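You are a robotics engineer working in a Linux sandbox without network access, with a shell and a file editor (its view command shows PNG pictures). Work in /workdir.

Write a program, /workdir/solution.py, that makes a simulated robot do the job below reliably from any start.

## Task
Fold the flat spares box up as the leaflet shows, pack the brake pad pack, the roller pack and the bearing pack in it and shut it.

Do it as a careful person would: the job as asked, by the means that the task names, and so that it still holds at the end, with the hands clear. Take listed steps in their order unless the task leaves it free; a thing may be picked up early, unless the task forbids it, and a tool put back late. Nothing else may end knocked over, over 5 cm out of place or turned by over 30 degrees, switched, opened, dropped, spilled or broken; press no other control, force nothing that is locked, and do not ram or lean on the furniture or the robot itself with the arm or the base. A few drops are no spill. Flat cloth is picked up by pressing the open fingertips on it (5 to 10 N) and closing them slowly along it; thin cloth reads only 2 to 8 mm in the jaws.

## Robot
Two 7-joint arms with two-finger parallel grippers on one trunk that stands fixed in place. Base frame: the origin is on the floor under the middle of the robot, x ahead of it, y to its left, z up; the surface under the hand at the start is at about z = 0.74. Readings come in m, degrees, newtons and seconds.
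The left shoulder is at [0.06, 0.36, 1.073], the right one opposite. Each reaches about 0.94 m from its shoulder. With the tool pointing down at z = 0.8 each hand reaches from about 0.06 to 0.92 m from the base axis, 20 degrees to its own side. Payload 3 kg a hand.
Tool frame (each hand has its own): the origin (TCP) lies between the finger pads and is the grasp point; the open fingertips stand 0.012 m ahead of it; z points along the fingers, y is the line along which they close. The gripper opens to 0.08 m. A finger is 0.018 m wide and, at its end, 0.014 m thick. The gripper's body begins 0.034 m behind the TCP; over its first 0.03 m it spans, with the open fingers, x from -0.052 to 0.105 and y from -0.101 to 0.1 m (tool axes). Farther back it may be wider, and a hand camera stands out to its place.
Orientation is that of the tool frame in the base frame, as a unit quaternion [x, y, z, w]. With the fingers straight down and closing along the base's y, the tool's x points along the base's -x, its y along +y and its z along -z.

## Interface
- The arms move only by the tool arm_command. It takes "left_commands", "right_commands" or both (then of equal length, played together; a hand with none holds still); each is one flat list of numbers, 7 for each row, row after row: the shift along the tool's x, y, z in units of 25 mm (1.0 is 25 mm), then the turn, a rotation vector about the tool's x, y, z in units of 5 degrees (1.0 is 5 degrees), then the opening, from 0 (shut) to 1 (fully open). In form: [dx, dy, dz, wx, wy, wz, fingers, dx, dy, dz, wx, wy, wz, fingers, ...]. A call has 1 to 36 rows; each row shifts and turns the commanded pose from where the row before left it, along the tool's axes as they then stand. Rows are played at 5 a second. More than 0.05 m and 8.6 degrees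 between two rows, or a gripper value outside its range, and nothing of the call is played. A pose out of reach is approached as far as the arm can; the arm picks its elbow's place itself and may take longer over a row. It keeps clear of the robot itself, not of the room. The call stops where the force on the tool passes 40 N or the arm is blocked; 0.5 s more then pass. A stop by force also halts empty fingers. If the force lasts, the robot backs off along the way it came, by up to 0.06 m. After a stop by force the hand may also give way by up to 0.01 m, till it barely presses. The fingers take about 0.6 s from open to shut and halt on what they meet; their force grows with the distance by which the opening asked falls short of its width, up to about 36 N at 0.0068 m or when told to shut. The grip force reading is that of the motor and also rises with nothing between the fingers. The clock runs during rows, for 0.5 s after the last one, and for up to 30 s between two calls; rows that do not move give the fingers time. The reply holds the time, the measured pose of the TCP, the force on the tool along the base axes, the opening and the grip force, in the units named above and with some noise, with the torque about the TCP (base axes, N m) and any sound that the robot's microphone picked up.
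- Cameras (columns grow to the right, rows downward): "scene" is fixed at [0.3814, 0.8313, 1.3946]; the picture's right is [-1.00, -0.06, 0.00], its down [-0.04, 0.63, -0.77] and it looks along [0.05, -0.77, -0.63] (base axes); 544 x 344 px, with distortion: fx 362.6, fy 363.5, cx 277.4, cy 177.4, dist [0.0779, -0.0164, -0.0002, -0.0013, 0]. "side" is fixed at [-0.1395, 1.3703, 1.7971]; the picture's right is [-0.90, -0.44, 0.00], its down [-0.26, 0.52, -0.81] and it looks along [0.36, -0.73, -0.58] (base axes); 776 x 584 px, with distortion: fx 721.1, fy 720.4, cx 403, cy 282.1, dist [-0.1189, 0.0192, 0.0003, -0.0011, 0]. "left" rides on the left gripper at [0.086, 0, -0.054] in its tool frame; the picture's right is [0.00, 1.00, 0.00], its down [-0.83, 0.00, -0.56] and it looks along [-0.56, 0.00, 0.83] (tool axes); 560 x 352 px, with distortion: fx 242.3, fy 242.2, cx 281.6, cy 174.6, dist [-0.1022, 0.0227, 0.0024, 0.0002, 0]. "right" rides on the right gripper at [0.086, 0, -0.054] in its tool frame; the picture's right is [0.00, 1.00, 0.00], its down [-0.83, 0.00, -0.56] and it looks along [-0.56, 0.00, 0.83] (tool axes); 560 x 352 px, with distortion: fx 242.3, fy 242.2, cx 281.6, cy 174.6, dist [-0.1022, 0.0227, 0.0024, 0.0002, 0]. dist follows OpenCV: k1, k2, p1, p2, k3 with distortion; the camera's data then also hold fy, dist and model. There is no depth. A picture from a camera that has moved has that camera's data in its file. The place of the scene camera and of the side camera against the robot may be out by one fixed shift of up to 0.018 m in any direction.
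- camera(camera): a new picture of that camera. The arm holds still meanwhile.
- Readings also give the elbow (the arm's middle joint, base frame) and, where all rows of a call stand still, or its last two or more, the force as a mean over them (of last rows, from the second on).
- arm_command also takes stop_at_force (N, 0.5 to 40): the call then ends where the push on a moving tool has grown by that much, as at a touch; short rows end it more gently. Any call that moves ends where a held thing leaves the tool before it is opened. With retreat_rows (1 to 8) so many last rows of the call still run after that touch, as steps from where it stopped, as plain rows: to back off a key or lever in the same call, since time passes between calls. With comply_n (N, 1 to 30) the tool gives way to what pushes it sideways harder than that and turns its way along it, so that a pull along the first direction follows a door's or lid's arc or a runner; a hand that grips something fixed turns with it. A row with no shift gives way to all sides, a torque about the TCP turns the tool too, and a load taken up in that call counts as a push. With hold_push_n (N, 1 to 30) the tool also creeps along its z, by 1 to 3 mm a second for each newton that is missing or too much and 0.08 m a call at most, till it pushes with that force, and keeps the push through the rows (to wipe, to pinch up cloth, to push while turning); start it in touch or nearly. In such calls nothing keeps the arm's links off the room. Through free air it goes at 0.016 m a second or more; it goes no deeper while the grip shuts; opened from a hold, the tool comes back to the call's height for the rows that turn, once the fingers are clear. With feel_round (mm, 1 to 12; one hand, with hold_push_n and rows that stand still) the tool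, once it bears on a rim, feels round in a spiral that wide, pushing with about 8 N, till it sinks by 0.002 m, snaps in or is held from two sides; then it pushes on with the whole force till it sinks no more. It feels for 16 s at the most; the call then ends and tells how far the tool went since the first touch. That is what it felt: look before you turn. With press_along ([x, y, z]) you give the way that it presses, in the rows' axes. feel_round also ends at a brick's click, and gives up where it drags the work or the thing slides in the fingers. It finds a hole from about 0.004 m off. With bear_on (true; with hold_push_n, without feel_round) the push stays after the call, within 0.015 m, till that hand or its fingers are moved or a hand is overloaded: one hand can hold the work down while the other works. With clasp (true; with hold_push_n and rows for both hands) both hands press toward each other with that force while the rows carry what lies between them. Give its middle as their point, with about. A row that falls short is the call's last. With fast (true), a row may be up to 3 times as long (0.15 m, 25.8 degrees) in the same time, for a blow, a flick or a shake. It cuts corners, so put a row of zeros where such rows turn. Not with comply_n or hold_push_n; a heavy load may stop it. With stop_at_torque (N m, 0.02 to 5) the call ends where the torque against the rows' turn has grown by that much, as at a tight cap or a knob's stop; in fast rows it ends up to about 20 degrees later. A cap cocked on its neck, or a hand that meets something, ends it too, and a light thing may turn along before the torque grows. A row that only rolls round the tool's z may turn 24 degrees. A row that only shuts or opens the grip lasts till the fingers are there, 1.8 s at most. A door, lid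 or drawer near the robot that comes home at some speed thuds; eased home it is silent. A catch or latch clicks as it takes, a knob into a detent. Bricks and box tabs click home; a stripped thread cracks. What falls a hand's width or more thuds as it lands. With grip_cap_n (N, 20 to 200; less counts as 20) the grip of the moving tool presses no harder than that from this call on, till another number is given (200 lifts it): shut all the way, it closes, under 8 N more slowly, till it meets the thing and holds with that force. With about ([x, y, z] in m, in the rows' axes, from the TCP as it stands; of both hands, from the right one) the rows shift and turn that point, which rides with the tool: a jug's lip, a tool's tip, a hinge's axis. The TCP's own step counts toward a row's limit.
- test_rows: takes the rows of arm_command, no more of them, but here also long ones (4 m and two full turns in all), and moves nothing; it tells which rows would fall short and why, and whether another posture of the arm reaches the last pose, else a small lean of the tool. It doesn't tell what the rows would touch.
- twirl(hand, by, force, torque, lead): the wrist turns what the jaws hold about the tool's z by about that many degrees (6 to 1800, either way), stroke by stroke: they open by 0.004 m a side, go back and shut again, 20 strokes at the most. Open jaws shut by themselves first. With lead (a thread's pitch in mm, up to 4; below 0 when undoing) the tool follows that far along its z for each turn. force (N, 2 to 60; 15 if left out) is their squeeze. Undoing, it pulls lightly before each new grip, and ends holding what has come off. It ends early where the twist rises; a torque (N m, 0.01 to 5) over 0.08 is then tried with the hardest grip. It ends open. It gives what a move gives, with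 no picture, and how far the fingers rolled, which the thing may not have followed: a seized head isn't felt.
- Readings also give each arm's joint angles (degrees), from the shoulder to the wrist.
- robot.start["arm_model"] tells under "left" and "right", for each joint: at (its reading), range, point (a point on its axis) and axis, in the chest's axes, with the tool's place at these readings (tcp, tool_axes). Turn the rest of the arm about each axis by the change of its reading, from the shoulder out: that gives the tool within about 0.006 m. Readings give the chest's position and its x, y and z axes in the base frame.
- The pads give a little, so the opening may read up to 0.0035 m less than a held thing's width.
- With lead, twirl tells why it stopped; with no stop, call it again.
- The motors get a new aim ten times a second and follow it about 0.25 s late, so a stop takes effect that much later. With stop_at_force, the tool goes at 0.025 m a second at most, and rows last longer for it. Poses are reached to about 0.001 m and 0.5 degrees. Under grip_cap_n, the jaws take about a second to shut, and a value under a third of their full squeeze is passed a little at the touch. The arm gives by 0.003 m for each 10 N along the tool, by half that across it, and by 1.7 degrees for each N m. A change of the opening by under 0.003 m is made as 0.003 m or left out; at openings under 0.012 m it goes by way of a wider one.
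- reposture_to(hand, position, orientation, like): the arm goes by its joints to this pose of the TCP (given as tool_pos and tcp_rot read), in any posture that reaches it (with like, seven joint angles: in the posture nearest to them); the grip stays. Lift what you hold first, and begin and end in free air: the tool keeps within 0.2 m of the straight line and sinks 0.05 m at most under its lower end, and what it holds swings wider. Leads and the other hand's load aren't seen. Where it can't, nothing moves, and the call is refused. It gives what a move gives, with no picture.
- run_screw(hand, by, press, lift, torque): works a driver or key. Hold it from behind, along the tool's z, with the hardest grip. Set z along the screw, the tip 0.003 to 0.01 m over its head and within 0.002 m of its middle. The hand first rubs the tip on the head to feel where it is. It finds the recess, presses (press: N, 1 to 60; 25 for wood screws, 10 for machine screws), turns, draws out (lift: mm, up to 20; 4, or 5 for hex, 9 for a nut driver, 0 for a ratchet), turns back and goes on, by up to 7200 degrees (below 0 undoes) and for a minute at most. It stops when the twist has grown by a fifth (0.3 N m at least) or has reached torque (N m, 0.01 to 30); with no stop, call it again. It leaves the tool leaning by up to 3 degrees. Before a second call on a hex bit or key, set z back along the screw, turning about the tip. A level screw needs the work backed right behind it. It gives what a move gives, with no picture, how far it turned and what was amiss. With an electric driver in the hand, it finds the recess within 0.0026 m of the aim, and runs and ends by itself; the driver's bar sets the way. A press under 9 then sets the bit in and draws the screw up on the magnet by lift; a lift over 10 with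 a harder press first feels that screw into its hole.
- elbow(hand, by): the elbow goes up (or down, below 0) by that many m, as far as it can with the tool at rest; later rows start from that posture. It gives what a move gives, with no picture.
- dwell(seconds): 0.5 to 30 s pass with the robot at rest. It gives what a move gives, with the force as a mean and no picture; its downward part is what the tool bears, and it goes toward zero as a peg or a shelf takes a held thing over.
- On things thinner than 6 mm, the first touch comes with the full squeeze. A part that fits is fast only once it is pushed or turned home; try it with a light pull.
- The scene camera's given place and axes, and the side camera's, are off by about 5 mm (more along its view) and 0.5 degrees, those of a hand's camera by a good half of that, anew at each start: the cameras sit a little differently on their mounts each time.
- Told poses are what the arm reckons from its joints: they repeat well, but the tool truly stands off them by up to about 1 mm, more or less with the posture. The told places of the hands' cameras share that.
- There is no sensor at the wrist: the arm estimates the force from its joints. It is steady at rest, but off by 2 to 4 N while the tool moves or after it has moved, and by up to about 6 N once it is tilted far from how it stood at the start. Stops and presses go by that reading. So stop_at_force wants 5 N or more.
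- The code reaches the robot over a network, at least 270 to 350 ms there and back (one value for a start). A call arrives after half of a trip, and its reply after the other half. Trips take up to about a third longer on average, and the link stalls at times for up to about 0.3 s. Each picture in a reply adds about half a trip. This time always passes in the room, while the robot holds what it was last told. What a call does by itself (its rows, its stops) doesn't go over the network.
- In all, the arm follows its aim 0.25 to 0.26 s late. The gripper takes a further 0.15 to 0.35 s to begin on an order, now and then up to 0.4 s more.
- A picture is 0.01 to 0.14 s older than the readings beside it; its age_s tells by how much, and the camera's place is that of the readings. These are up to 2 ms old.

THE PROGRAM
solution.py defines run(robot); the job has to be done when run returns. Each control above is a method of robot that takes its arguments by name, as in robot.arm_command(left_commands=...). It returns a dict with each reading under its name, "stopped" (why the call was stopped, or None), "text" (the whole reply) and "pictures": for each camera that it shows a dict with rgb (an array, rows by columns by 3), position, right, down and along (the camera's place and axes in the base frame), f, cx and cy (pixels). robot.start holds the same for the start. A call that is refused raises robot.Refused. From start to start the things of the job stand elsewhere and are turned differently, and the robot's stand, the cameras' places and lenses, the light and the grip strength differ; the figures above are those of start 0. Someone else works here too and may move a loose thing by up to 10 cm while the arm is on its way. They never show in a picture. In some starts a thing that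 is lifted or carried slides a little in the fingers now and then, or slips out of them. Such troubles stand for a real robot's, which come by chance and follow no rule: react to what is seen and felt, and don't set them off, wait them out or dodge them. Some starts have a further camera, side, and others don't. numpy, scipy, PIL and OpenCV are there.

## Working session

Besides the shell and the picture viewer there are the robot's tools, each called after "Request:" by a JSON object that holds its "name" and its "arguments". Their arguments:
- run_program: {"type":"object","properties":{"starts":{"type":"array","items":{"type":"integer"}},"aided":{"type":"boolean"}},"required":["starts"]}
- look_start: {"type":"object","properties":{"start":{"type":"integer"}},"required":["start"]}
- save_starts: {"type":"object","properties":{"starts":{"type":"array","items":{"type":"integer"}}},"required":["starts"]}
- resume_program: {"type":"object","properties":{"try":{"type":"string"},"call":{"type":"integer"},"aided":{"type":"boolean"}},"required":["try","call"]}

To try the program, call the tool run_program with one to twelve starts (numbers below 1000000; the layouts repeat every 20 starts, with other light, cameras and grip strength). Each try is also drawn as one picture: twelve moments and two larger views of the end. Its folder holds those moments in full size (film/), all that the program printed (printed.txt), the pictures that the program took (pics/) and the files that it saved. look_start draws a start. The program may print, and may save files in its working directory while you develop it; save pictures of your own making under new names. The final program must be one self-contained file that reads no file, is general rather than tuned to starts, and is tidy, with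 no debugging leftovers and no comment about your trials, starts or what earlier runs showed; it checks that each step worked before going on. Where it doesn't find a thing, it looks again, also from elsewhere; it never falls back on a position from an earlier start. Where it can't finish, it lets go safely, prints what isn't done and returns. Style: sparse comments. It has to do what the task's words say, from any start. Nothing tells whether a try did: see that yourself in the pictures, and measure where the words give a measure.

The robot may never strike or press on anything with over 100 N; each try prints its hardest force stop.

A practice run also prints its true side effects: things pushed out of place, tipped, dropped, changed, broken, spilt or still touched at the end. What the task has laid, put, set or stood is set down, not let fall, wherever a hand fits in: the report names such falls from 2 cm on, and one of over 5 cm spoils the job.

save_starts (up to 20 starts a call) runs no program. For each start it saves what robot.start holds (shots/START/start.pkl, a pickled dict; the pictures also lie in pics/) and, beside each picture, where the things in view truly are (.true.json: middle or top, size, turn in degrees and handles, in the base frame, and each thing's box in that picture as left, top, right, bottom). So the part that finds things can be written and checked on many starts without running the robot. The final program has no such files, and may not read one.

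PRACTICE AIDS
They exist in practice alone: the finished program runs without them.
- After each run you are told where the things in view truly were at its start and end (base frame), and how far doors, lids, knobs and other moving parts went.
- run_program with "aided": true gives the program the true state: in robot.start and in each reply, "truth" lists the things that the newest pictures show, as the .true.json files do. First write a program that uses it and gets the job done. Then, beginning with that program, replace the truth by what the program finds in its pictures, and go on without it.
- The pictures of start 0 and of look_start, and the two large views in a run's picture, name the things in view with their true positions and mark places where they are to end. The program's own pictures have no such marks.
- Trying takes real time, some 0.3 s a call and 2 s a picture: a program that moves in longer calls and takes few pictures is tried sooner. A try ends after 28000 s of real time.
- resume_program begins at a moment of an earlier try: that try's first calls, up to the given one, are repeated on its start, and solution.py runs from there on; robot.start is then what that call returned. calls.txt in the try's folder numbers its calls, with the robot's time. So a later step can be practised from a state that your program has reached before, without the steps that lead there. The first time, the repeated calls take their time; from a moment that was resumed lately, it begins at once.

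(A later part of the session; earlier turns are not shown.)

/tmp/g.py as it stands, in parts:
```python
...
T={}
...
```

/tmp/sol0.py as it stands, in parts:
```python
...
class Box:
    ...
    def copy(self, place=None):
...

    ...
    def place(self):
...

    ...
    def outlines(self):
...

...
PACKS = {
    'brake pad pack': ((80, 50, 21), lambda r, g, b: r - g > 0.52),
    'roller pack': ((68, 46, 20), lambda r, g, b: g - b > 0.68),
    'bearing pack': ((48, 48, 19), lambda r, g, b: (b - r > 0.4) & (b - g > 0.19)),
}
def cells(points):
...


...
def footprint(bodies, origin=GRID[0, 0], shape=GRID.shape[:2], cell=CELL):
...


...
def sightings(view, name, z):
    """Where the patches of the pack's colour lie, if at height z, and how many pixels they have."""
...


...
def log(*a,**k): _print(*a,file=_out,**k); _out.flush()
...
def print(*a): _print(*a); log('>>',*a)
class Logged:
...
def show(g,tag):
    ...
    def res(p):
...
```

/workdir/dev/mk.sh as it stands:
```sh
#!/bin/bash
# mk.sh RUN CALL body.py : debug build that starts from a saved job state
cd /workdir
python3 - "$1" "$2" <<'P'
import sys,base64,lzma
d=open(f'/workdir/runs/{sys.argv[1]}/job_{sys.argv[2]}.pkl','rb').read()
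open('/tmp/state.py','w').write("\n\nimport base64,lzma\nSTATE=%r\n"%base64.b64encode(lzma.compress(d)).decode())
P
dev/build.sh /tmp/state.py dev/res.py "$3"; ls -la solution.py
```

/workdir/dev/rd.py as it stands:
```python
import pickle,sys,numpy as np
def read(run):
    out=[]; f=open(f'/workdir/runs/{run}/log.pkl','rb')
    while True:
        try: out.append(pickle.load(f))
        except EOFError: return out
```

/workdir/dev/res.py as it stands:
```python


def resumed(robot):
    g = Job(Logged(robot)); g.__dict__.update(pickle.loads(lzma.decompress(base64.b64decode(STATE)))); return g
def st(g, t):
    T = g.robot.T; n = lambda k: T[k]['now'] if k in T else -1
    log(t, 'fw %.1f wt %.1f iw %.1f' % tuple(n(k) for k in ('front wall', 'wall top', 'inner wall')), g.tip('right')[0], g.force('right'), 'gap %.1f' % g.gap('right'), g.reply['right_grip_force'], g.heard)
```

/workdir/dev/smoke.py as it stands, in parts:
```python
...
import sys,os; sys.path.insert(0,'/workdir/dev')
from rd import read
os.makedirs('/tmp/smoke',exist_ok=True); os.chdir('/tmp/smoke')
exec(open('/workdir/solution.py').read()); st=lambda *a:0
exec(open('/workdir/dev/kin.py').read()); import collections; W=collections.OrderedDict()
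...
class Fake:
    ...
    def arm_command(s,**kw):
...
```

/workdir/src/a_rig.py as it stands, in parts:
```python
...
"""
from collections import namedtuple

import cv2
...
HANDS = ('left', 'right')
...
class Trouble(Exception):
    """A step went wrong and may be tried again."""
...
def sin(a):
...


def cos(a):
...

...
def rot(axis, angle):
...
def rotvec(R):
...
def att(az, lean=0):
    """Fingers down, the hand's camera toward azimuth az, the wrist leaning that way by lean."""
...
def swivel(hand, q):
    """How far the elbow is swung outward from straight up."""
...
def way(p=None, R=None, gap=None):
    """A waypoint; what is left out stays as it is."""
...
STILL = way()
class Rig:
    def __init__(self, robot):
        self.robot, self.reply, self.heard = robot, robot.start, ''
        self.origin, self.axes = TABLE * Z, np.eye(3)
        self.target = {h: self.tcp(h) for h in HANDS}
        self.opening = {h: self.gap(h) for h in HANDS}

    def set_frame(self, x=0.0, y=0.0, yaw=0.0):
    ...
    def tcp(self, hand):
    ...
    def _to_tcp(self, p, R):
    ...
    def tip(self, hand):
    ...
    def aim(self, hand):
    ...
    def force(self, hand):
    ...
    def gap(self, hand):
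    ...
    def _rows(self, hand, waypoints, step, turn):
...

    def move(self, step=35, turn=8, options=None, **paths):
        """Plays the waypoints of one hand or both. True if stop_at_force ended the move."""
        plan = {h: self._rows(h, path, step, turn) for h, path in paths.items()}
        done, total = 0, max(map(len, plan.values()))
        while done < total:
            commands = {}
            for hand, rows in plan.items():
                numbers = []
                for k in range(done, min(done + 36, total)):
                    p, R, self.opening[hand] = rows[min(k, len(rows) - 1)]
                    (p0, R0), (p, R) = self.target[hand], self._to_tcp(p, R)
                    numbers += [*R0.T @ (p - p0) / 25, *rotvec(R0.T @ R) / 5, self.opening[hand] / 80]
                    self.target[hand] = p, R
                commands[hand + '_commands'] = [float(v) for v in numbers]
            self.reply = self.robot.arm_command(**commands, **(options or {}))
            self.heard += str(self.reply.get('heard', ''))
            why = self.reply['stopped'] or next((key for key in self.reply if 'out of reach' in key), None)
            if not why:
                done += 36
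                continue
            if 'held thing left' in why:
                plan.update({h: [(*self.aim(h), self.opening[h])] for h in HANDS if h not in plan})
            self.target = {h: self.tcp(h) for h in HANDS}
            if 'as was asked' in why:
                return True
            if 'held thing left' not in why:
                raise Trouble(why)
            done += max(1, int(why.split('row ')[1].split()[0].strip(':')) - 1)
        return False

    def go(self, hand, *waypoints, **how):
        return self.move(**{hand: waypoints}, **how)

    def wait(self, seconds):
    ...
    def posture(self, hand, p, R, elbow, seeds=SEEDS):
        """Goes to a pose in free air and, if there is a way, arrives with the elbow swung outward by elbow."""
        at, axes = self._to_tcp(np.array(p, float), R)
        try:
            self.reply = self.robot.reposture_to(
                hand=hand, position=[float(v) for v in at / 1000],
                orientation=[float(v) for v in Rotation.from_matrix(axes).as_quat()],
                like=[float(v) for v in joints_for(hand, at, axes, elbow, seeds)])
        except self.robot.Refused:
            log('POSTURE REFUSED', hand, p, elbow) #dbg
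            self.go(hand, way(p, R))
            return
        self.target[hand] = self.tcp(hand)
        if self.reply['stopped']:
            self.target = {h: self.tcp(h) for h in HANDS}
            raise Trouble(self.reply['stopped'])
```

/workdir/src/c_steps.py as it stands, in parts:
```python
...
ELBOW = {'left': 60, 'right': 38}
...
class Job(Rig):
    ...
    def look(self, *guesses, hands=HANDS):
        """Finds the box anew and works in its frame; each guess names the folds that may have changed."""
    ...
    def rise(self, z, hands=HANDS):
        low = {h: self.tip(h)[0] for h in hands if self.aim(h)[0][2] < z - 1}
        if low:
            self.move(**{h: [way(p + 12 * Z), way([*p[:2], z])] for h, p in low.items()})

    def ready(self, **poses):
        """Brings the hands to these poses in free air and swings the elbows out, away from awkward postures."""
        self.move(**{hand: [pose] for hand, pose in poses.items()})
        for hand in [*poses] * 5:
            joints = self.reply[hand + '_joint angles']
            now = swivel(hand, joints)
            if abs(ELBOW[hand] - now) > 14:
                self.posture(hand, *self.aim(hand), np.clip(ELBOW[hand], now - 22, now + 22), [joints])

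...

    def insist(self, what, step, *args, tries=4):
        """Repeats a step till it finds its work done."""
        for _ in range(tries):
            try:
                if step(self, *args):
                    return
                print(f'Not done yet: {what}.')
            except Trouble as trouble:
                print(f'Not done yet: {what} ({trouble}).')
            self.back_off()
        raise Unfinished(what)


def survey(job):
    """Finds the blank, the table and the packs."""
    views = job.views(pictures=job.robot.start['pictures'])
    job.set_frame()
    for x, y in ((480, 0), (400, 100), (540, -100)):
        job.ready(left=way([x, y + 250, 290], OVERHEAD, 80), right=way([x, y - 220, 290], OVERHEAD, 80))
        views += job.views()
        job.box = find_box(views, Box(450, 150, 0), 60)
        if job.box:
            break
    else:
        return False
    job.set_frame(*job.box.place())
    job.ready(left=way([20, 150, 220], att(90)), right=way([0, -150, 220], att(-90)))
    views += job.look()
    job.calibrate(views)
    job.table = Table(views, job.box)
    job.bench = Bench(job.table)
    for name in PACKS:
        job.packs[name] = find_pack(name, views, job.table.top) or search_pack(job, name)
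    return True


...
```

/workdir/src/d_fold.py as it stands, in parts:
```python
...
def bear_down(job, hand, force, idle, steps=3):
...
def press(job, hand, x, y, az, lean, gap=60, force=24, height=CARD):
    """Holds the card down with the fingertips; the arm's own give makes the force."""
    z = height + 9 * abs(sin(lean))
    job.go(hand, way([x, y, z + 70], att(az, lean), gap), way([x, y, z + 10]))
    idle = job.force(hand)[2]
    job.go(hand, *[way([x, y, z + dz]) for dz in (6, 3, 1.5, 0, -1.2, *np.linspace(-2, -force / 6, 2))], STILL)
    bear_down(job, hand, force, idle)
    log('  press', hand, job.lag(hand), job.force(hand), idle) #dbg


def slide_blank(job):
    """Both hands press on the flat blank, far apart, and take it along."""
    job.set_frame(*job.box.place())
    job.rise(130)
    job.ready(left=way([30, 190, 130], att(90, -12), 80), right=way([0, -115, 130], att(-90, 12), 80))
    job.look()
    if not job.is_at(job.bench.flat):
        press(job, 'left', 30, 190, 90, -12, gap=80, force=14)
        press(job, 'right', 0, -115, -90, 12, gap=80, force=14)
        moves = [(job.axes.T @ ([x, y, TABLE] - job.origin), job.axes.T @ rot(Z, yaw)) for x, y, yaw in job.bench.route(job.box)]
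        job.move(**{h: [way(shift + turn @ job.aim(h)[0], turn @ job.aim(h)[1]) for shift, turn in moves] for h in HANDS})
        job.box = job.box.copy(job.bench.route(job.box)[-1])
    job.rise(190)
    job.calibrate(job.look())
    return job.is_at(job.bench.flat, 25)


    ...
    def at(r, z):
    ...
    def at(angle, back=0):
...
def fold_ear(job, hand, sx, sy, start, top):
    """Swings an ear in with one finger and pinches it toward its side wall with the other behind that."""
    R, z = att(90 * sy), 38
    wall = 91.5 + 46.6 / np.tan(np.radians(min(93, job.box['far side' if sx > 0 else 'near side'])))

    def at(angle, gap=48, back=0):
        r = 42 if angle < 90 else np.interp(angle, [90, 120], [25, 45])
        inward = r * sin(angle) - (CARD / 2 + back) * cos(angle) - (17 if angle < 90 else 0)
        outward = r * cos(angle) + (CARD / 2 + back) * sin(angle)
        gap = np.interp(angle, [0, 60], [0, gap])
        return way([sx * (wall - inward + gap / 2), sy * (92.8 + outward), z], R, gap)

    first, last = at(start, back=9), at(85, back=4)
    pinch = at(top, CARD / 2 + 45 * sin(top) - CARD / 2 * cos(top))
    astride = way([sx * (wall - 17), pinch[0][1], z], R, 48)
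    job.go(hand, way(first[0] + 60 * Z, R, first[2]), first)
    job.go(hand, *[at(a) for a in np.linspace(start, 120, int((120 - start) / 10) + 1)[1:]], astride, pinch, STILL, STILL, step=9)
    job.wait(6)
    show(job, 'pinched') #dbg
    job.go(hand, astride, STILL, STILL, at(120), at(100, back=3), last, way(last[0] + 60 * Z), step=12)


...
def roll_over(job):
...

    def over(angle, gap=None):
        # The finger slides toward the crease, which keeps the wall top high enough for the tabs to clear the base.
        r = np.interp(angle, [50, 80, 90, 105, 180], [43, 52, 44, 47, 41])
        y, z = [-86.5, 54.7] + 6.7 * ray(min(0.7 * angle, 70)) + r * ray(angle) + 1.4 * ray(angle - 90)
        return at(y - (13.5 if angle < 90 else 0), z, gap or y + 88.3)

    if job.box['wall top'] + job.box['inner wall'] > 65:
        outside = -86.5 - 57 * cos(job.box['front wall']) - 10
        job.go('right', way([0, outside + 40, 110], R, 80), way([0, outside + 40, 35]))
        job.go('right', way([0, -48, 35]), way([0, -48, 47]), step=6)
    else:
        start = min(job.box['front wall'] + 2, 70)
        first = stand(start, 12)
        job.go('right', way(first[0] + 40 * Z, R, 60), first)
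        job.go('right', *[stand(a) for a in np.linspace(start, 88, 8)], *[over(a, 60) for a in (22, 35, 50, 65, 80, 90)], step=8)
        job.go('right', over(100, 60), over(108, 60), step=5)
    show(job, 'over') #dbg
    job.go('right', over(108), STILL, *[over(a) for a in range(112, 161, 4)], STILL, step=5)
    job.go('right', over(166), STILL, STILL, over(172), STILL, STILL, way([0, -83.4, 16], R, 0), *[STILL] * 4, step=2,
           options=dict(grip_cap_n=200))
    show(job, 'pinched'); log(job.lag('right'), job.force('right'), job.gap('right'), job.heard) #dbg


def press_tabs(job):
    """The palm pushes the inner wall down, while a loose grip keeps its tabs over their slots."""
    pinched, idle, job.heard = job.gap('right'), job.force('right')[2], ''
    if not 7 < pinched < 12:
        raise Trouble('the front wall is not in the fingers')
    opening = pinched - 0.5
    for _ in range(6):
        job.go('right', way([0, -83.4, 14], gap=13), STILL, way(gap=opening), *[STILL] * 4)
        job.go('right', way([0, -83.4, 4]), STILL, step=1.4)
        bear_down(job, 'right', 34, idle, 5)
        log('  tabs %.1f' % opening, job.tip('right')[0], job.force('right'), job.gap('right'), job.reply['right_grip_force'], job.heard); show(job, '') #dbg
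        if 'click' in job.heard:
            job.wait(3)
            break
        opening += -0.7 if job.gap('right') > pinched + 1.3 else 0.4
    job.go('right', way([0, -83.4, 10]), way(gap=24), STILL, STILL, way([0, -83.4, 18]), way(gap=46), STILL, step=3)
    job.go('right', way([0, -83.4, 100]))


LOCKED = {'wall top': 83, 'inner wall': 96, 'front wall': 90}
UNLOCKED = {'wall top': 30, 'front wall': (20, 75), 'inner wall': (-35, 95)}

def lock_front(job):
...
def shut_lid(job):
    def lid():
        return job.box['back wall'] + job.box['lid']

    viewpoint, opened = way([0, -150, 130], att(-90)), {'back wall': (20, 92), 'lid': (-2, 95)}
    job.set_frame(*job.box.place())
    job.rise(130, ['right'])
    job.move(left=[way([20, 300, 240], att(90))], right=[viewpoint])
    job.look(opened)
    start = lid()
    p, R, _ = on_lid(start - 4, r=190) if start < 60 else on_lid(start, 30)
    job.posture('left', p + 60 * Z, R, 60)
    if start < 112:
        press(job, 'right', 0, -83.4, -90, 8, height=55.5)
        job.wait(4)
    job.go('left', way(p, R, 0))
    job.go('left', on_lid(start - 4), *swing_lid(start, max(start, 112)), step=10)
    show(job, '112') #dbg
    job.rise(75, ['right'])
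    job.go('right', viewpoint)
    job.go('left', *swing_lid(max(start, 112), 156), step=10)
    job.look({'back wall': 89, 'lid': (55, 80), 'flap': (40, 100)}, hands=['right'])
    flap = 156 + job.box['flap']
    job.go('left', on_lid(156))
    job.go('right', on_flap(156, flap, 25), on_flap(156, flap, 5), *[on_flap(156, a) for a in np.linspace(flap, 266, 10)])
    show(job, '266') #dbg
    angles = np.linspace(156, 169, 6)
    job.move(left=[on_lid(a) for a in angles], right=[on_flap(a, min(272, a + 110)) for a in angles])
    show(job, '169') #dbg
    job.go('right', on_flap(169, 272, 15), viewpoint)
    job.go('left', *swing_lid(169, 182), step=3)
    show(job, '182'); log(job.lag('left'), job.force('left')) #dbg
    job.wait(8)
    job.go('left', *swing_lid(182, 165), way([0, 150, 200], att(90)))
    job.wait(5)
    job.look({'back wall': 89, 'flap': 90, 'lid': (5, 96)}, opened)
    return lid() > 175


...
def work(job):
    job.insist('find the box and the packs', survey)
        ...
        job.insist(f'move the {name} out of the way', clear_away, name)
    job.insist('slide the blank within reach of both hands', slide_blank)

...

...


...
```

```bash
cd /workdir; python3 - <<'E'
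s=open('/workdir/src/a_rig.py').read()
a=s.index("    def move(self"); b=s.index("    def go(self")
s=s[:a]+'''    def move(self, step=35, turn=8, options=None, restarts=4, **paths):
        """Plays the waypoints of one hand or both. True if stop_at_force ended the move."""
        plan = {hand: self._rows(hand, path, step, turn) for hand, path in paths.items()}
        total = max(map(len, plan.values()))
        for done in range(0, total, 36):
            commands = {}
            for hand, rows in plan.items():
                numbers = []
                for k in range(done, min(done + 36, total)):
                    p, R, self.opening[hand] = rows[min(k, len(rows) - 1)]
                    (p0, R0), (p, R) = self.target[hand], self._to_tcp(p, R)
                    numbers += [*R0.T @ (p - p0) / 25, *rotvec(R0.T @ R) / 5, np.clip(self.opening[hand] / 80, 0, 1)]
                    self.target[hand] = p, R
                commands[hand + '_commands'] = [float(v) for v in numbers]
            self.reply = self.robot.arm_command(**commands, **(options or {}))
            self.heard += str(self.reply.get('heard', ''))
            why = self.reply['stopped'] or next((key for key in self.reply if 'out of reach' in key), None)
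            if why:
                break
        else:
            return False
        plan = {hand: plan.get(hand) or [(*self.aim(hand), self.opening[hand])] for hand in HANDS}
        self.target = {hand: self.tcp(hand) for hand in HANDS}
        if 'as was asked' in why:
            return True
        # Card that shifts in the jaws, or jolts a hand that presses on it, stops a move without anything being amiss.
        jolted = 'force' in why and any(f'({hand} hand)' in why for hand in self.pressing)
        if not restarts or not (jolted or 'held thing left' in why):
            raise Trouble(why)
        log('  restart', why[:60]) #dbg
        done += max(0, int(re.search(r'row (\\d+)', why)[1]) - 2)
        return self.move(step, turn, options, restarts - 1, **{hand: rows[done:] or rows[-1:] for hand, rows in plan.items()})

'''+s[b:]
s=s.replace("from collections import namedtuple\n","import re\nfrom collections import namedtuple\n")
s=s.replace("self.robot, self.reply, self.heard = robot, robot.start, ''","self.robot, self.reply, self.heard, self.pressing = robot, robot.start, '', set()")
s=s.replace('''        """Goes to a pose in free air and, if there is a way, arrives with the elbow swung outward by elbow."""''','''        """Goes to a pose in free air. True if it found a way to arrive with the elbow swung outward by elbow."""''')
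s=s.replace('''            self.go(hand, way(p, R))
            return
''','''            self.go(hand, way(p, R))
            return False
''')
s+="        return True\n"
open('/workdir/src/a_rig.py','w').write(s)

s=open('/workdir/src/c_steps.py').read()
a=s.index("        for hand in [*poses] * 5:"); b=s.index("    def insist(")
s=s[:a]+'''        for hand in poses:
            for _ in range(5):
                joints = self.reply[hand + '_joint angles']
                now = swivel(hand, joints)
                if abs(ELBOW[hand] - now) < 14:
                    break
                if not self.posture(hand, *self.aim(hand), np.clip(ELBOW[hand], now - 22, now + 22), [joints]):
                    break

    def back_off(self):
        """Lets go of the box and lifts both hands."""
        for hand in sorted(HANDS, key=lambda h: h in self.pressing):
            try:
                if 4 < self.gap(hand) < 45 and not (self.load and hand == 'right'):
                    self.go(hand, way(gap=max(46, self.gap(hand) + 15)), *[STILL] * 4)
                self.rise(170, [hand])
            except Trouble as trouble:
                print(f'The {hand} hand does not come free: {trouble}')

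'''+s[b:]
s=s.replace('''        low = {h: self.tip(h)[0] for h in hands if self.aim(h)[0][2] < z - 1}
''','''        low = {h: self.tip(h)[0] for h in hands if self.aim(h)[0][2] < z - 1}
        self.pressing -= set(low)
''')
open('/workdir/src/c_steps.py','w').write(s)

s=open('/workdir/src/d_fold.py').read()
s=s.replace('''    bear_down(job, hand, force, idle)
    log('  press\'''','''    bear_down(job, hand, force, idle)
    job.pressing.add(hand)
    log('  press\'''')
s=s.replace("gap=80, force=14)","gap=80, force=12)")
s=s.replace("""within reach of both hands', slide_blank)""","""within reach of both hands', slide_blank, tries=6)""")
# ears
s=s.replace('''        return way([sx * (wall - inward + gap / 2), sy * (92.8 + outward), z], R, gap)

    first, last = at(start, back=9), at(85, back=4)''','''        tilt = rot(Y, -sx * np.interp(angle, [-20, 40], [10, 0]))
        return way([sx * (wall - inward + gap / 2), sy * (92.8 + outward), z], tilt @ R, gap)

    first, last = at(start, back=11), at(85, back=4)''')
s=s.replace("job.go(hand, way(first[0] + 60 * Z, R, first[2]), first)\n    job.go(hand, *[at(a) for a in np.linspace(start, 120","job.go(hand, way(first[0] + 50 * Z, *first[1:]), first)\n    job.go(hand, *[at(a) for a in np.linspace(start, 120")
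# curled
a=s.index("        outside = -86.5 - 57"); b=s.index("    else:\n        start = min(job.box['front wall']")
s=s[:a]+'''        # Already curled: the outer finger stands the wall up, while the inner one passes over the inner wall.
        def astride(y, z, gap):
            return way([0, y + gap / 2 * cos(14), z + gap / 2 * sin(14)], rot(X, 14) @ R, gap)

        outside = -86.5 - 57 * cos(job.box['front wall']) - 16
        job.go('right', astride(outside, 110, 80), astride(outside, 34, 80))
        job.go('right', astride(-100, 36, 80), astride(-84, 42, 80), astride(-84, 42, 48), STILL, STILL, step=6)
        show(job, 'astride') #dbg
        job.go('right', over(112), step=3, turn=3)
'''+s[b:]
s=s.replace("job.go('right', over(100, 60), over(108, 60), step=5)\n    show(job, 'over') #dbg\n    job.go('right', over(108), STILL, *[over","job.go('right', over(100, 60), over(108, 60), over(108), STILL, step=5)\n    show(job, 'over') #dbg\n    job.go('right', *[over")
a=s.index("def press_tabs"); b=s.index("LOCKED = {")
s=s[:a]+'''def press_tabs(job):
    """The palm pushes the inner wall down, while the tilted inner finger keeps its tabs over their slots."""
    (_, middle, _), thick, idle = job.tip('right')[0], job.gap('right'), job.force('right')[2]
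    if not 7 < thick < 12:
        raise Trouble('the front wall is not in the fingers')
    R, job.heard = rot(X, -8) @ att(-180), ''
    job.go('right', way([0, middle, 16], gap=13), *[STILL] * 4)
    for nudge in (1.2, 2.2, 0.4, 3, 1.2):
        y = middle + thick / 2 - job.gap('right') / 2 - nudge
        job.go('right', way([0, y, 14], R), way([0, y, 4]), STILL, step=1.4, turn=4)
        bear_down(job, 'right', 32, idle, 5)
        log('  tabs %.1f' % nudge, job.tip('right')[0], job.force('right'), job.gap('right'), job.reply['right_grip_force'], job.heard); show(job, '') #dbg
        if 'click' in job.heard:
            job.wait(3)
            break
        job.go('right', way([0, y, 14]), step=4)
    job.go('right', way([0, y, 14]), way([0, middle, 18], att(-180), 24), STILL, way(gap=46), STILL, STILL, step=3)
    job.go('right', way([0, middle, 100]))


'''+s[b:]
# lid
s=s.replace("viewpoint, opened = way([0, -150, 130], att(-90)), {'back wall': (20, 92), 'lid': (-2, 95)}","viewpoint = way([0, -150, 130], att(-90))\n    opened, lowered = {'lid': 0, 'back wall': (15, 92)}, {'back wall': 88, 'lid': (0, 96)}")
s=s.replace("""    job.move(left=[way([20, 300, 240], att(90))], right=[viewpoint])
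    job.look(opened)
""","""    job.move(left=[way([20, 330, 250], att(90), 80)], right=[viewpoint])
    job.look(opened, lowered)
""")
s=s.replace("""    job.look({'back wall': 89, 'lid': (55, 80), 'flap': (40, 100)}, hands=['right'])
""","""    job.look({'back wall': 89, 'lid': (55, 80), 'flap': (40, 100)}, opened, hands=['right'])
    if lid() < 140:
        raise Trouble('the lid has slipped off the fingers')
""")
s=s.replace("""way([0, 150, 200], att(90)))
    job.wait(5)
    job.look({'back wall': 89, 'flap': 90, 'lid': (5, 96)}, opened)
    return lid() > 175
""","""way([0, 150, 200], att(90), 80))
    job.wait(5)
    views, tray = job.look({**lowered, 'flap': 90}, lowered, opened), footprint(job.box.outlines()[:1])
    return lid() > 175 and not any(tray[cells(spot)] for view in views for name in PACKS for spot, _ in sightings(view, name, 20))
""")
open('/workdir/src/d_fold.py','w').write(s)
s=open('dev/res.py').read()
s=s.replace("; return g","; g.pressing=set(); return g")
open('dev/res.py','w').write(s)
E
cat > /tmp/b.py <<'E'
def run(robot):
    g=resumed(robot); g.target={h:g.tcp(h) for h in HANDS}; g.opening={h:g.gap(h) for h in HANDS}; g.box=g.box.copy((528,62,18.4)); g.set_frame(*g.box.place()); log(lock_front(g))
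E
dev/build.sh; python3 dev/smoke.py 067_start0; dev/mk.sh 072_start11 211 /tmp/b.py
```

```text
067_start0 [396.  25.   8.] t 778.9999999999998 314
  clear_away bearing pack r sig 0.037 low 0.053 j4 10 sw 15..44 [ 307. -128.  830.]
  raise_back_wall  l sig 0.059 low 0.140 j6 5 sw 46..74 [380. 140. 913.]
  shut_lid  l sig 0.031 low 9.000 j4 14 sw 9..60 [449. 234. 905.]
-rw-r--r-- 1 agent agent 177284 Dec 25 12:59 solution.py
```

Request:
{"name": "resume_program", "arguments": {"try": "072_start11", "call": 239, "aided": true}}

```text
start 11: the program ran to its end; ended at 567 s after 26 calls; force stops 2, the hardest at 41 N; side effects: none; picture: runs/073_start11/film.png
truly, at the start (base frame, m): flat spares box middle [0.538, 0.15, 0.741], turned -28.0 degrees; brake pad pack middle [0.437, -0.236, 0.75], turned -109.0 degrees; flat spares box inside top [0.539, 0.151, 0.743], turned -28.0 degrees; roller pack middle [0.652, -0.15, 0.75], turned -123.0 degrees; bearing pack middle [0.563, -0.179, 0.749], turned -94.0 degrees; flat spares box back wall middle [0.591, 0.25, 0.741], turned to -0.0 degrees (shut 90.0, open 0.0); flat spares box right back ear middle [0.695, 0.195, 0.741], turned to 0.0 degrees (shut 90.0, open 0.0); leaflet middle [0.89, 0.227, 0.873], turned -86.0 degrees; flat spares box lid middle [0.641, 0.346, 0.741], turned to 0.0 degrees (shut 90.0, open 0.0); flat spares box right lid wing middle [0.738, 0.299, 0.741], turned to 0.0 degrees (shut 90.0, open 0.0); flat spares box right side middle [0.643, 0.095, 0.741], turned to 0.0 degrees (shut 90.0, open 0.0); flat spares box left back ear middle [0.486, 0.304, 0.741], turned to 0.0 degrees (shut 90.0, open 0.0); flat spares box left lid wing middle [0.547, 0.399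, 0.741], turned to 0.0 degrees (shut 90.0, open 0.0); flat spares box lid flap middle [0.689, 0.437, 0.741], turned to 0.0 degrees (shut 90.0, open 0.0); flat spares box left side middle [0.434, 0.205, 0.741], turned to 0.0 degrees (shut 90.0, open 0.0); flat spares box front wall middle [0.485, 0.05, 0.741], turned to -0.0 degrees (shut 90.0, open 0.0)
truly, at the end (base frame, m): flat spares box middle [0.528, 0.064, 0.742], turned 18.0 degrees; brake pad pack middle [0.437, -0.236, 0.75], turned -109.0 degrees; flat spares box inside top [0.527, 0.066, 0.743], turned 18.0 degrees; roller pack middle [0.684, -0.215, 0.75], turned -122.0 degrees; bearing pack middle [0.564, -0.26, 0.749], turned -93.0 degrees; flat spares box wall top middle [0.554, -0.015, 0.794], turned to 91.2 degrees (shut 90.0, open 0.0); flat spares box front wall middle [0.555, -0.018, 0.768], turned to 89.5 degrees (shut 90.0, open 0.0); flat spares box inner wall middle [0.553, -0.011, 0.768], turned to 88.0 degrees (shut 90.0, open 0.0); flat spares box back wall middle [0.492, 0.172, 0.742], turned to -0.0 degrees (shut 90.0, open 0.0); flat spares box left front ear middle [0.495, -0.035, 0.768], turned to 89.6 degrees (shut 90.0, open 0.0); flat spares box lid middle [0.458, 0.274, 0.741], turned to 0.0 degrees (shut 90.0, open 0.0); flat spares box right front ear middle [0.613, 0.005, 0.768], turned to 89.6 degrees (shut 90.0, open 0.0); flat spares box left back ear middle [0.443, 0.122, 0.768], turned to 92.1 degrees (shut 90.0, open 0.0); flat spares box right back ear middle [0.561, 0.161, 0.768], turned to 93.1 degrees (shut 90.0, open 0.0); flat spares box left lid wing middle [0.355, 0.243, 0.742], turned to 0.3 degrees (shut 90.0, open 0.0); flat spares box right lid wing middle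 [0.559, 0.311, 0.742], turned to 0.3 degrees (shut 90.0, open 0.0)
truly, parts that move: flat spares box back wall turns from 90 (shut) to 0 (open) degrees: -0 at the start, -1.1 to 6.3 on the way, -0 at the end; flat spares box right back ear turns from 90 (shut) to 0 (open) degrees: 0 at the start, -61.2 to 158.4 on the way, 93.1 at the end; flat spares box lid turns from 90 (shut) to 0 (open) degrees: 0 at the start, -0.1 to 3.9 on the way, 0 at the end; flat spares box right lid wing turns from 90 (shut) to 0 (open) degrees: 0 at the start, 0 to 0.3 on the way, 0.3 at the end; flat spares box right side turns from 90 (shut) to 0 (open) degrees: 0 at the start, 0 to 155.7 on the way, 89.6 at the end; flat spares box left back ear turns from 90 (shut) to 0 (open) degrees: 0 at the start, -70 to 157.2 on the way, 92.1 at the end; flat spares box left lid wing turns from 90 (shut) to 0 (open) degrees: 0 at the start, 0 to 0.3 on the way, 0.3 at the end; flat spares box lid flap turns from 90 (shut) to 0 (open) degrees: 0 at the start, 0 to 0.4 on the way, 0.3 at the end
```

```bash
cd /workdir; cat runs/073*/trace.txt | cut -c1-150; python3 /tmp/g.py 073_start11 7 40 right | cut -c1-130
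```

```text
LOOK c3 t513 [527.1  63.3  18.4] 112/127 err [-0.7  1.3 -0.1] nfe 86-5 fw 51+3 wt 36-6 iw 70+7
  press left [-0.  -0.4  7.5] [-1.7  4.3 21. ] -0.9
  ## astride [ 0.8 -0.6  4. ] 19.0 2 bw=2 fw=90 iw=70 nbe=92 nfe=90 ns=88 fbe=93 ffe=90 fs=88 wt=36
  ## over [ 0.8 -0.6  2. ] 19.0 1 fw=89 iw=77 nbe=92 nfe=90 ns=88 fbe=93 ffe=90 fs=88 wt=39
  restart stopped in row 14 (right hand): the held thing left the tool
  ## pinched [1.1 0.4 2. ] 18.0 0 bw=-1 fw=90 iw=121 nbe=92 nfe=90 ns=88 lid=1 fbe=93 ffe=90 fs=88 wt=58
[-0.2  0.9 -0.8] [2.  6.2 0.3] 8.6 
  tabs 1.2 [  1.  -84.    9.8] [-9.6  2.8 30.9] 13.0 0.0 click, click
  ##  [1.1 0.4 2. ] 19.0 0 bw=-1 fw=90 iw=90 nbe=92 nfe=90 ns=89 lid=1 fbe=93 ffe=90 fs=88 wt=90
LOOK c26 t566 [528.   64.   18.4] 83/108 err [ 0.2 -0.1 -0. ] ffe 90-7 nfe 90-7 fw 90+0 wt 91-7 iw 88+8
True
7 arm_co 522.2 [   0.5 -149.8  130.9] F [ 0.2 -0.2  1.1] cmd 0.0 gap 33.8 gf 0.0 fw 51.2 wt 36.0 iw 70.4  {}
8 arm_co 526.2 [ -0.1 -95.3  44.3] F [ 0.2 -0.3  1.5] cmd 80.0 gap 79.6 gf 0.0 fw 51.2 wt 35.9 iw 70.4  {}
9 arm_co 529.9 [ -0.5 -62.3  49.5] F [ 3.4 -5.7  2.2] cmd 48.0 gap 49.0 gf 2.8 fw 90.5 wt 35.9 iw 70.3  {}
10 arm_co 531.7 [ -1.3 -61.8  41.5] F [ 1.9 -2.2  1.7] cmd 51.7 gap 52.2 gf 0.4 fw 89.2 wt 39.1 iw 76.6  {}
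11 arm_co 535.6 [ -0.4 -76.2  20.3] F [ 2.  -0.6  1. ] cmd 24.0 gap 23.4 gf 1.7 fw 88.8 wt 52.9 iw 107.0  {}
12 arm_co 536.9 [ -0.3 -77.4  18. ] F [1.9 0.7 4.1] cmd 24.0 gap 23.0 gf 0.9 fw 88.9 wt 53.7 iw 108.3  {}
13 arm_co 540.6 [ -0.8 -82.8  15.2] F [1.9 6.2 0.3] cmd 0.0 gap 8.6 gf 28.0 fw 90.5 wt 58.5 iw 120.9  {'grip_cap_n': 200}
14 arm_co 543.7 [ -0.9 -82.9  15.4] F [ 2.1  3.4 -0.3] cmd 13.0 gap 13.3 gf 0.9 fw 90.3 wt 57.7 iw 118.8  {}
15 arm_co 547.0 [ -0.2 -84.8  11.1] F [-5.8  3.7 17. ] cmd 13.0 gap 13.0 gf 0.5 fw 89.7 wt 78.1 iw 102.2  {}
16 arm_co 548.4 [  0.  -84.6  10.8] F [-6.6  2.4 24.7] cmd 13.0 gap 13.0 gf 0.6 fw 89.6 wt 80.6 iw 99.7 click, click {}
17 arm_co 549.6 [  0.4 -84.5  10.4] F [-8.3  1.6 28.4] cmd 13.0 gap 13.0 gf 0.0 fw 89.7 wt 83.6 iw 96.7  {}
18 arm_co 550.9 [  0.4 -84.5  10. ] F [-8.5  3.2 28.6] cmd 13.0 gap 13.0 gf 0.1 fw 89.7 wt 87.4 iw 93.1  {}
19 arm_co 552.1 [ -1.  -84.4   9.8] F [-9.6  2.9 30.9] cmd 13.0 gap 13.0 gf 0.0 fw 89.8 wt 90.3 iw 90.2  {}
20 dwell 556.0 [ -0.8 -84.3   9.6] F [-8.2  3.  30. ] cmd 0.0 gap 13.0 gf 0.1 fw 89.7 wt 92.8 iw 87.7  {'seconds': 3}
21 arm_co 559.4 [ -0.8 -83.4  18.1] F [ 1.6 -0.9  0.5] cmd 46.0 gap 45.7 gf 0.0 fw 89.5 wt 91.2 iw 88.0  {}
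22 arm_co 560.9 [ -1.2 -83.9  99.6] F [ 0.5 -2.1 -0.3] cmd 46.0 gap 45.7 gf 0.1 fw 89.5 wt 91.2 iw 88.0  {}
23 arm_co 562.8 [ -1.2 -84.4 124.9] F [2.  1.3 0.1] cmd 46.0 gap 45.7 gf 0.1 fw 89.5 wt 91.2 iw 88.0  {}
24 arm_co 566.0 [  -0.1 -151.7  129.3] F [ 1.9 -0.9 -0.4] cmd 46.0 gap 45.7 gf 0.1 fw 89.5 wt 91.2 iw 88.0  {}
```

```bash
cd /workdir; ls; wc -l src/*.py; cat dev/build.sh; cat src/a_rig.py
```

```text
__pycache__
dev
pics
runs
shots
solution.py
src
start0
  229 src/a_rig.py
  490 src/b_sight.py
  302 src/c_steps.py
  446 src/d_fold.py
   45 src/dbg.py
 1512 total
#!/bin/bash
# build.sh [final | extra files]
cd /workdir
if [ "$1" = final ]; then cat src/a_rig.py src/b_sight.py src/c_steps.py src/d_fold.py | grep -v '#dbg$' > solution.py
else cat src/a_rig.py src/b_sight.py src/c_steps.py src/d_fold.py src/dbg.py dev/truth.py "$@" > solution.py; fi
python3 -m py_compile solution.py
"""Folds the flat spares box, packs the three packs in it and shuts it.

Lengths are in mm and angles in degrees. Poses are those of the fingertips in a work frame that lies on the table,
mostly the box's own: origin in the middle of its base, y toward the lid, x toward the wall farther from the robot.
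"""
import re
from collections import namedtuple

import cv2
import numpy as np
from scipy.linalg import block_diag
from scipy.ndimage import gaussian_filter1d, maximum_filter1d
from scipy.optimize import least_squares
from scipy.spatial import ConvexHull
from scipy.spatial.transform import Rotation

X, Y, Z = np.eye(3)
HANDS = ('left', 'right')
OTHER = {'left': 'right', 'right': 'left'}
TABLE = 740.0
TIP = 12.0
CARD = 2.8


class Trouble(Exception):
    """A step went wrong and may be tried again."""


class Unfinished(Exception):
    """A step went wrong too often."""


def sin(a):
    return np.sin(np.radians(a))


def cos(a):
    return np.cos(np.radians(a))


def unit(v):
    return np.asarray(v, float) / np.linalg.norm(v)


def wrap(a, period=360):
    return (a + period / 2) % period - period / 2


def rot(axis, angle):
    return Rotation.from_rotvec(unit(axis) * np.radians(angle)).as_matrix()


def rotvec(R):
    return np.degrees(Rotation.from_matrix(R).as_rotvec())


def pol(az):
    return np.array([cos(az), sin(az), 0.0])


def rigid(R=np.eye(3), p=(0, 0, 0)):
    T = np.eye(4)
    T[:3, :3], T[:3, 3] = R, p
    return T


def att(az, lean=0):
    """Fingers down, the hand's camera toward azimuth az, the wrist leaning that way by lean."""
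    return rot(pol(az + 90), lean) @ np.column_stack([pol(az), pol(az + 90) * -1, -Z])


# ---------------------------------------------------------------- arms

SHOULDER = {'left': np.array([60, 360, 1073.0]), 'right': np.array([60, -360, 1073.0])}
LINKS = [(0, 0, 0), (0, 0, -90), (0, 316, 90), (82.5, 0, 90), (-82.5, 384, -90), (0, 0, 90), (88, 0, 90)]
JOINT_SIGN, JOINT_ZERO = np.array([1, 1, 1, -1, 1, -1, 1]), np.array([0, 0, 0, 0, 0, 180, 45])
SEEDS = [(0, 50, 50, 125, -60, 45, roll) for roll in (-45, -140, 50)]
JOINT_LO, JOINT_HI = np.array([-164, -99, -164, 6, -164, -33, -209]), np.array([164, 99, 164, 174, 164, 179, 119])


def link_frames(hand, q):
    T, frames = rigid(p=SHOULDER['right']), []
    for (a, d, twist), angle in zip(LINKS, JOINT_SIGN * np.asarray(q) + JOINT_ZERO):
        ct, st, c, s = cos(twist), sin(twist), cos(angle), sin(angle)
        T = T @ np.array([[c, -s, 0, a], [s * ct, c * ct, -st, -d * st], [s * st, c * st, ct, d * ct], [0, 0, 0, 1]])
        frames.append(T)
    frames.append(T @ rigid(rot(Z, 135), 207 * Z))
    mirror = np.diag([1, -1 if hand == 'left' else 1, 1, 1])
    return [mirror @ f @ mirror for f in frames]


def swivel(hand, q):
    """How far the elbow is swung outward from straight up."""
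    frames = link_frames(hand, q)
    wrist, elbow = unit(frames[4][:3, 3] - SHOULDER[hand]), frames[3][:3, 3] - SHOULDER[hand]
    up = unit(Z - wrist * wrist[2])
    return np.degrees(np.arctan2(elbow @ np.cross(up, wrist) * (1 if hand == 'left' else -1), elbow @ up))


def joints_for(hand, p, R, elbow, seeds):
    """Joint angles for a pose of the TCP, as far from their limits as can be found from these seeds."""
    def miss(q):
        T = link_frames(hand, q)[-1]
        return np.r_[(p - T[:3, 3]) / 5, rotvec(R @ T[:3, :3].T), 0.3 * wrap(elbow - swivel(hand, q))]

    found = []
    for q in np.array(seeds, float):
        for _ in range(30):
            e = miss(q)
            if np.abs(e).max() < 0.05:
                break
            J = np.column_stack([(e - miss(q + 0.01 * d)) / 0.01 for d in np.eye(7)])
            dq = np.linalg.solve(J.T @ J + 1e-4 * np.eye(7), J.T @ e)
            q = np.clip(q + dq * min(1, 20 / np.abs(dq).max()), JOINT_LO, JOINT_HI)
        found.append((min((q - JOINT_LO).min(), (JOINT_HI - q).min()) - 20 * np.abs(e).max(), tuple(q)))
    return list(max(found)[1])


def way(p=None, R=None, gap=None):
    """A waypoint; what is left out stays as it is."""
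    return None if p is None else np.array(p, float), R, gap


STILL = way()


class Rig:
    def __init__(self, robot):
        self.robot, self.reply, self.heard, self.pressing = robot, robot.start, '', set()
        self.origin, self.axes = TABLE * Z, np.eye(3)
        self.target = {h: self.tcp(h) for h in HANDS}
        self.opening = {h: self.gap(h) for h in HANDS}

    def set_frame(self, x=0.0, y=0.0, yaw=0.0):
        self.origin, self.axes = np.array([x, y, TABLE]), rot(Z, yaw)

    def tcp(self, hand):
        return (1000 * np.array(self.reply[hand + '_tool_pos']),
                Rotation.from_quat(self.reply[hand + '_tcp_rot']).as_matrix())

    def _to_frame(self, p, R):
        return self.axes.T @ (p + TIP * R[:, 2] - self.origin), self.axes.T @ R

    def _to_tcp(self, p, R):
        R = self.axes @ R
        return self.origin + self.axes @ p - TIP * R[:, 2], R

    def tip(self, hand):
        return self._to_frame(*self.tcp(hand))

    def aim(self, hand):
        return self._to_frame(*self.target[hand])

    def lag(self, hand):
        return self.tip(hand)[0] - self.aim(hand)[0]

    def force(self, hand):
        return self.axes.T @ np.array(self.reply[hand + '_contact_force'])

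    def gap(self, hand):
        return min(80.0, 1000 * self.reply[hand + '_finger_gap'])

    def _rows(self, hand, waypoints, step, turn):
        (p0, R0), gap, rows = self.aim(hand), self.opening[hand], []
        for p, R, g in waypoints:
            p, R, gap = p0 if p is None else p, R0 if R is None else R, gap if g is None else g
            w = rotvec(R0.T @ R)
            n = int(np.ceil(max(1, np.linalg.norm(p - p0) / step, np.linalg.norm(w) / turn) - 1e-6))
            rows += [(p0 + (p - p0) * k / n, R0 @ Rotation.from_rotvec(np.radians(w) * k / n).as_matrix(), gap)
                     for k in range(1, n + 1)]
            p0, R0 = p, R
        return rows

    def move(self, step=35, turn=8, options=None, restarts=4, **paths):
        """Plays the waypoints of one hand or both. True if stop_at_force ended the move."""
        plan = {hand: self._rows(hand, path, step, turn) for hand, path in paths.items()}
        total = max(map(len, plan.values()))
        for done in range(0, total, 36):
            commands = {}
            for hand, rows in plan.items():
                numbers = []
                for k in range(done, min(done + 36, total)):
                    p, R, self.opening[hand] = rows[min(k, len(rows) - 1)]
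                    (p0, R0), (p, R) = self.target[hand], self._to_tcp(p, R)
                    numbers += [*R0.T @ (p - p0) / 25, *rotvec(R0.T @ R) / 5, np.clip(self.opening[hand] / 80, 0, 1)]
                    self.target[hand] = p, R
                commands[hand + '_commands'] = [float(v) for v in numbers]
            self.reply = self.robot.arm_command(**commands, **(options or {}))
            self.heard += str(self.reply.get('heard', ''))
            why = self.reply['stopped'] or next((key for key in self.reply if 'out of reach' in key), None)
            if why:
                break
        else:
            return False
        plan = {hand: plan.get(hand) or [(*self.aim(hand), self.opening[hand])] for hand in HANDS}
        self.target = {hand: self.tcp(hand) for hand in HANDS}
        if 'as was asked' in why:
            return True
        # Card that shifts in the jaws, or jolts a hand that presses on it, stops a move without anything being amiss.
        jolted = 'force' in why and any(f'({hand} hand)' in why for hand in self.pressing)
        if not restarts or not (jolted or 'held thing left' in why):
            raise Trouble(why)
        log('  restart', why[:60]) #dbg
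        done += max(0, int(re.search(r'row (\d+)', why)[1]) - 2)
        return self.move(step, turn, options, restarts - 1, **{hand: rows[done:] or rows[-1:] for hand, rows in plan.items()})

    def go(self, hand, *waypoints, **how):
        return self.move(**{hand: waypoints}, **how)

    def wait(self, seconds):
        self.reply = self.robot.dwell(seconds=seconds)

    def posture(self, hand, p, R, elbow, seeds=SEEDS):
        """Goes to a pose in free air. True if it found a way to arrive with the elbow swung outward by elbow."""
        at, axes = self._to_tcp(np.array(p, float), R)
        try:
            self.reply = self.robot.reposture_to(
                hand=hand, position=[float(v) for v in at / 1000],
                orientation=[float(v) for v in Rotation.from_matrix(axes).as_quat()],
                like=[float(v) for v in joints_for(hand, at, axes, elbow, seeds)])
        except self.robot.Refused:
            log('POSTURE REFUSED', hand, p, elbow) #dbg
            self.go(hand, way(p, R))
            return False
        self.target[hand] = self.tcp(hand)
        if self.reply['stopped']:
            self.target = {h: self.tcp(h) for h in HANDS}
            raise Trouble(self.reply['stopped'])
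        return True
```

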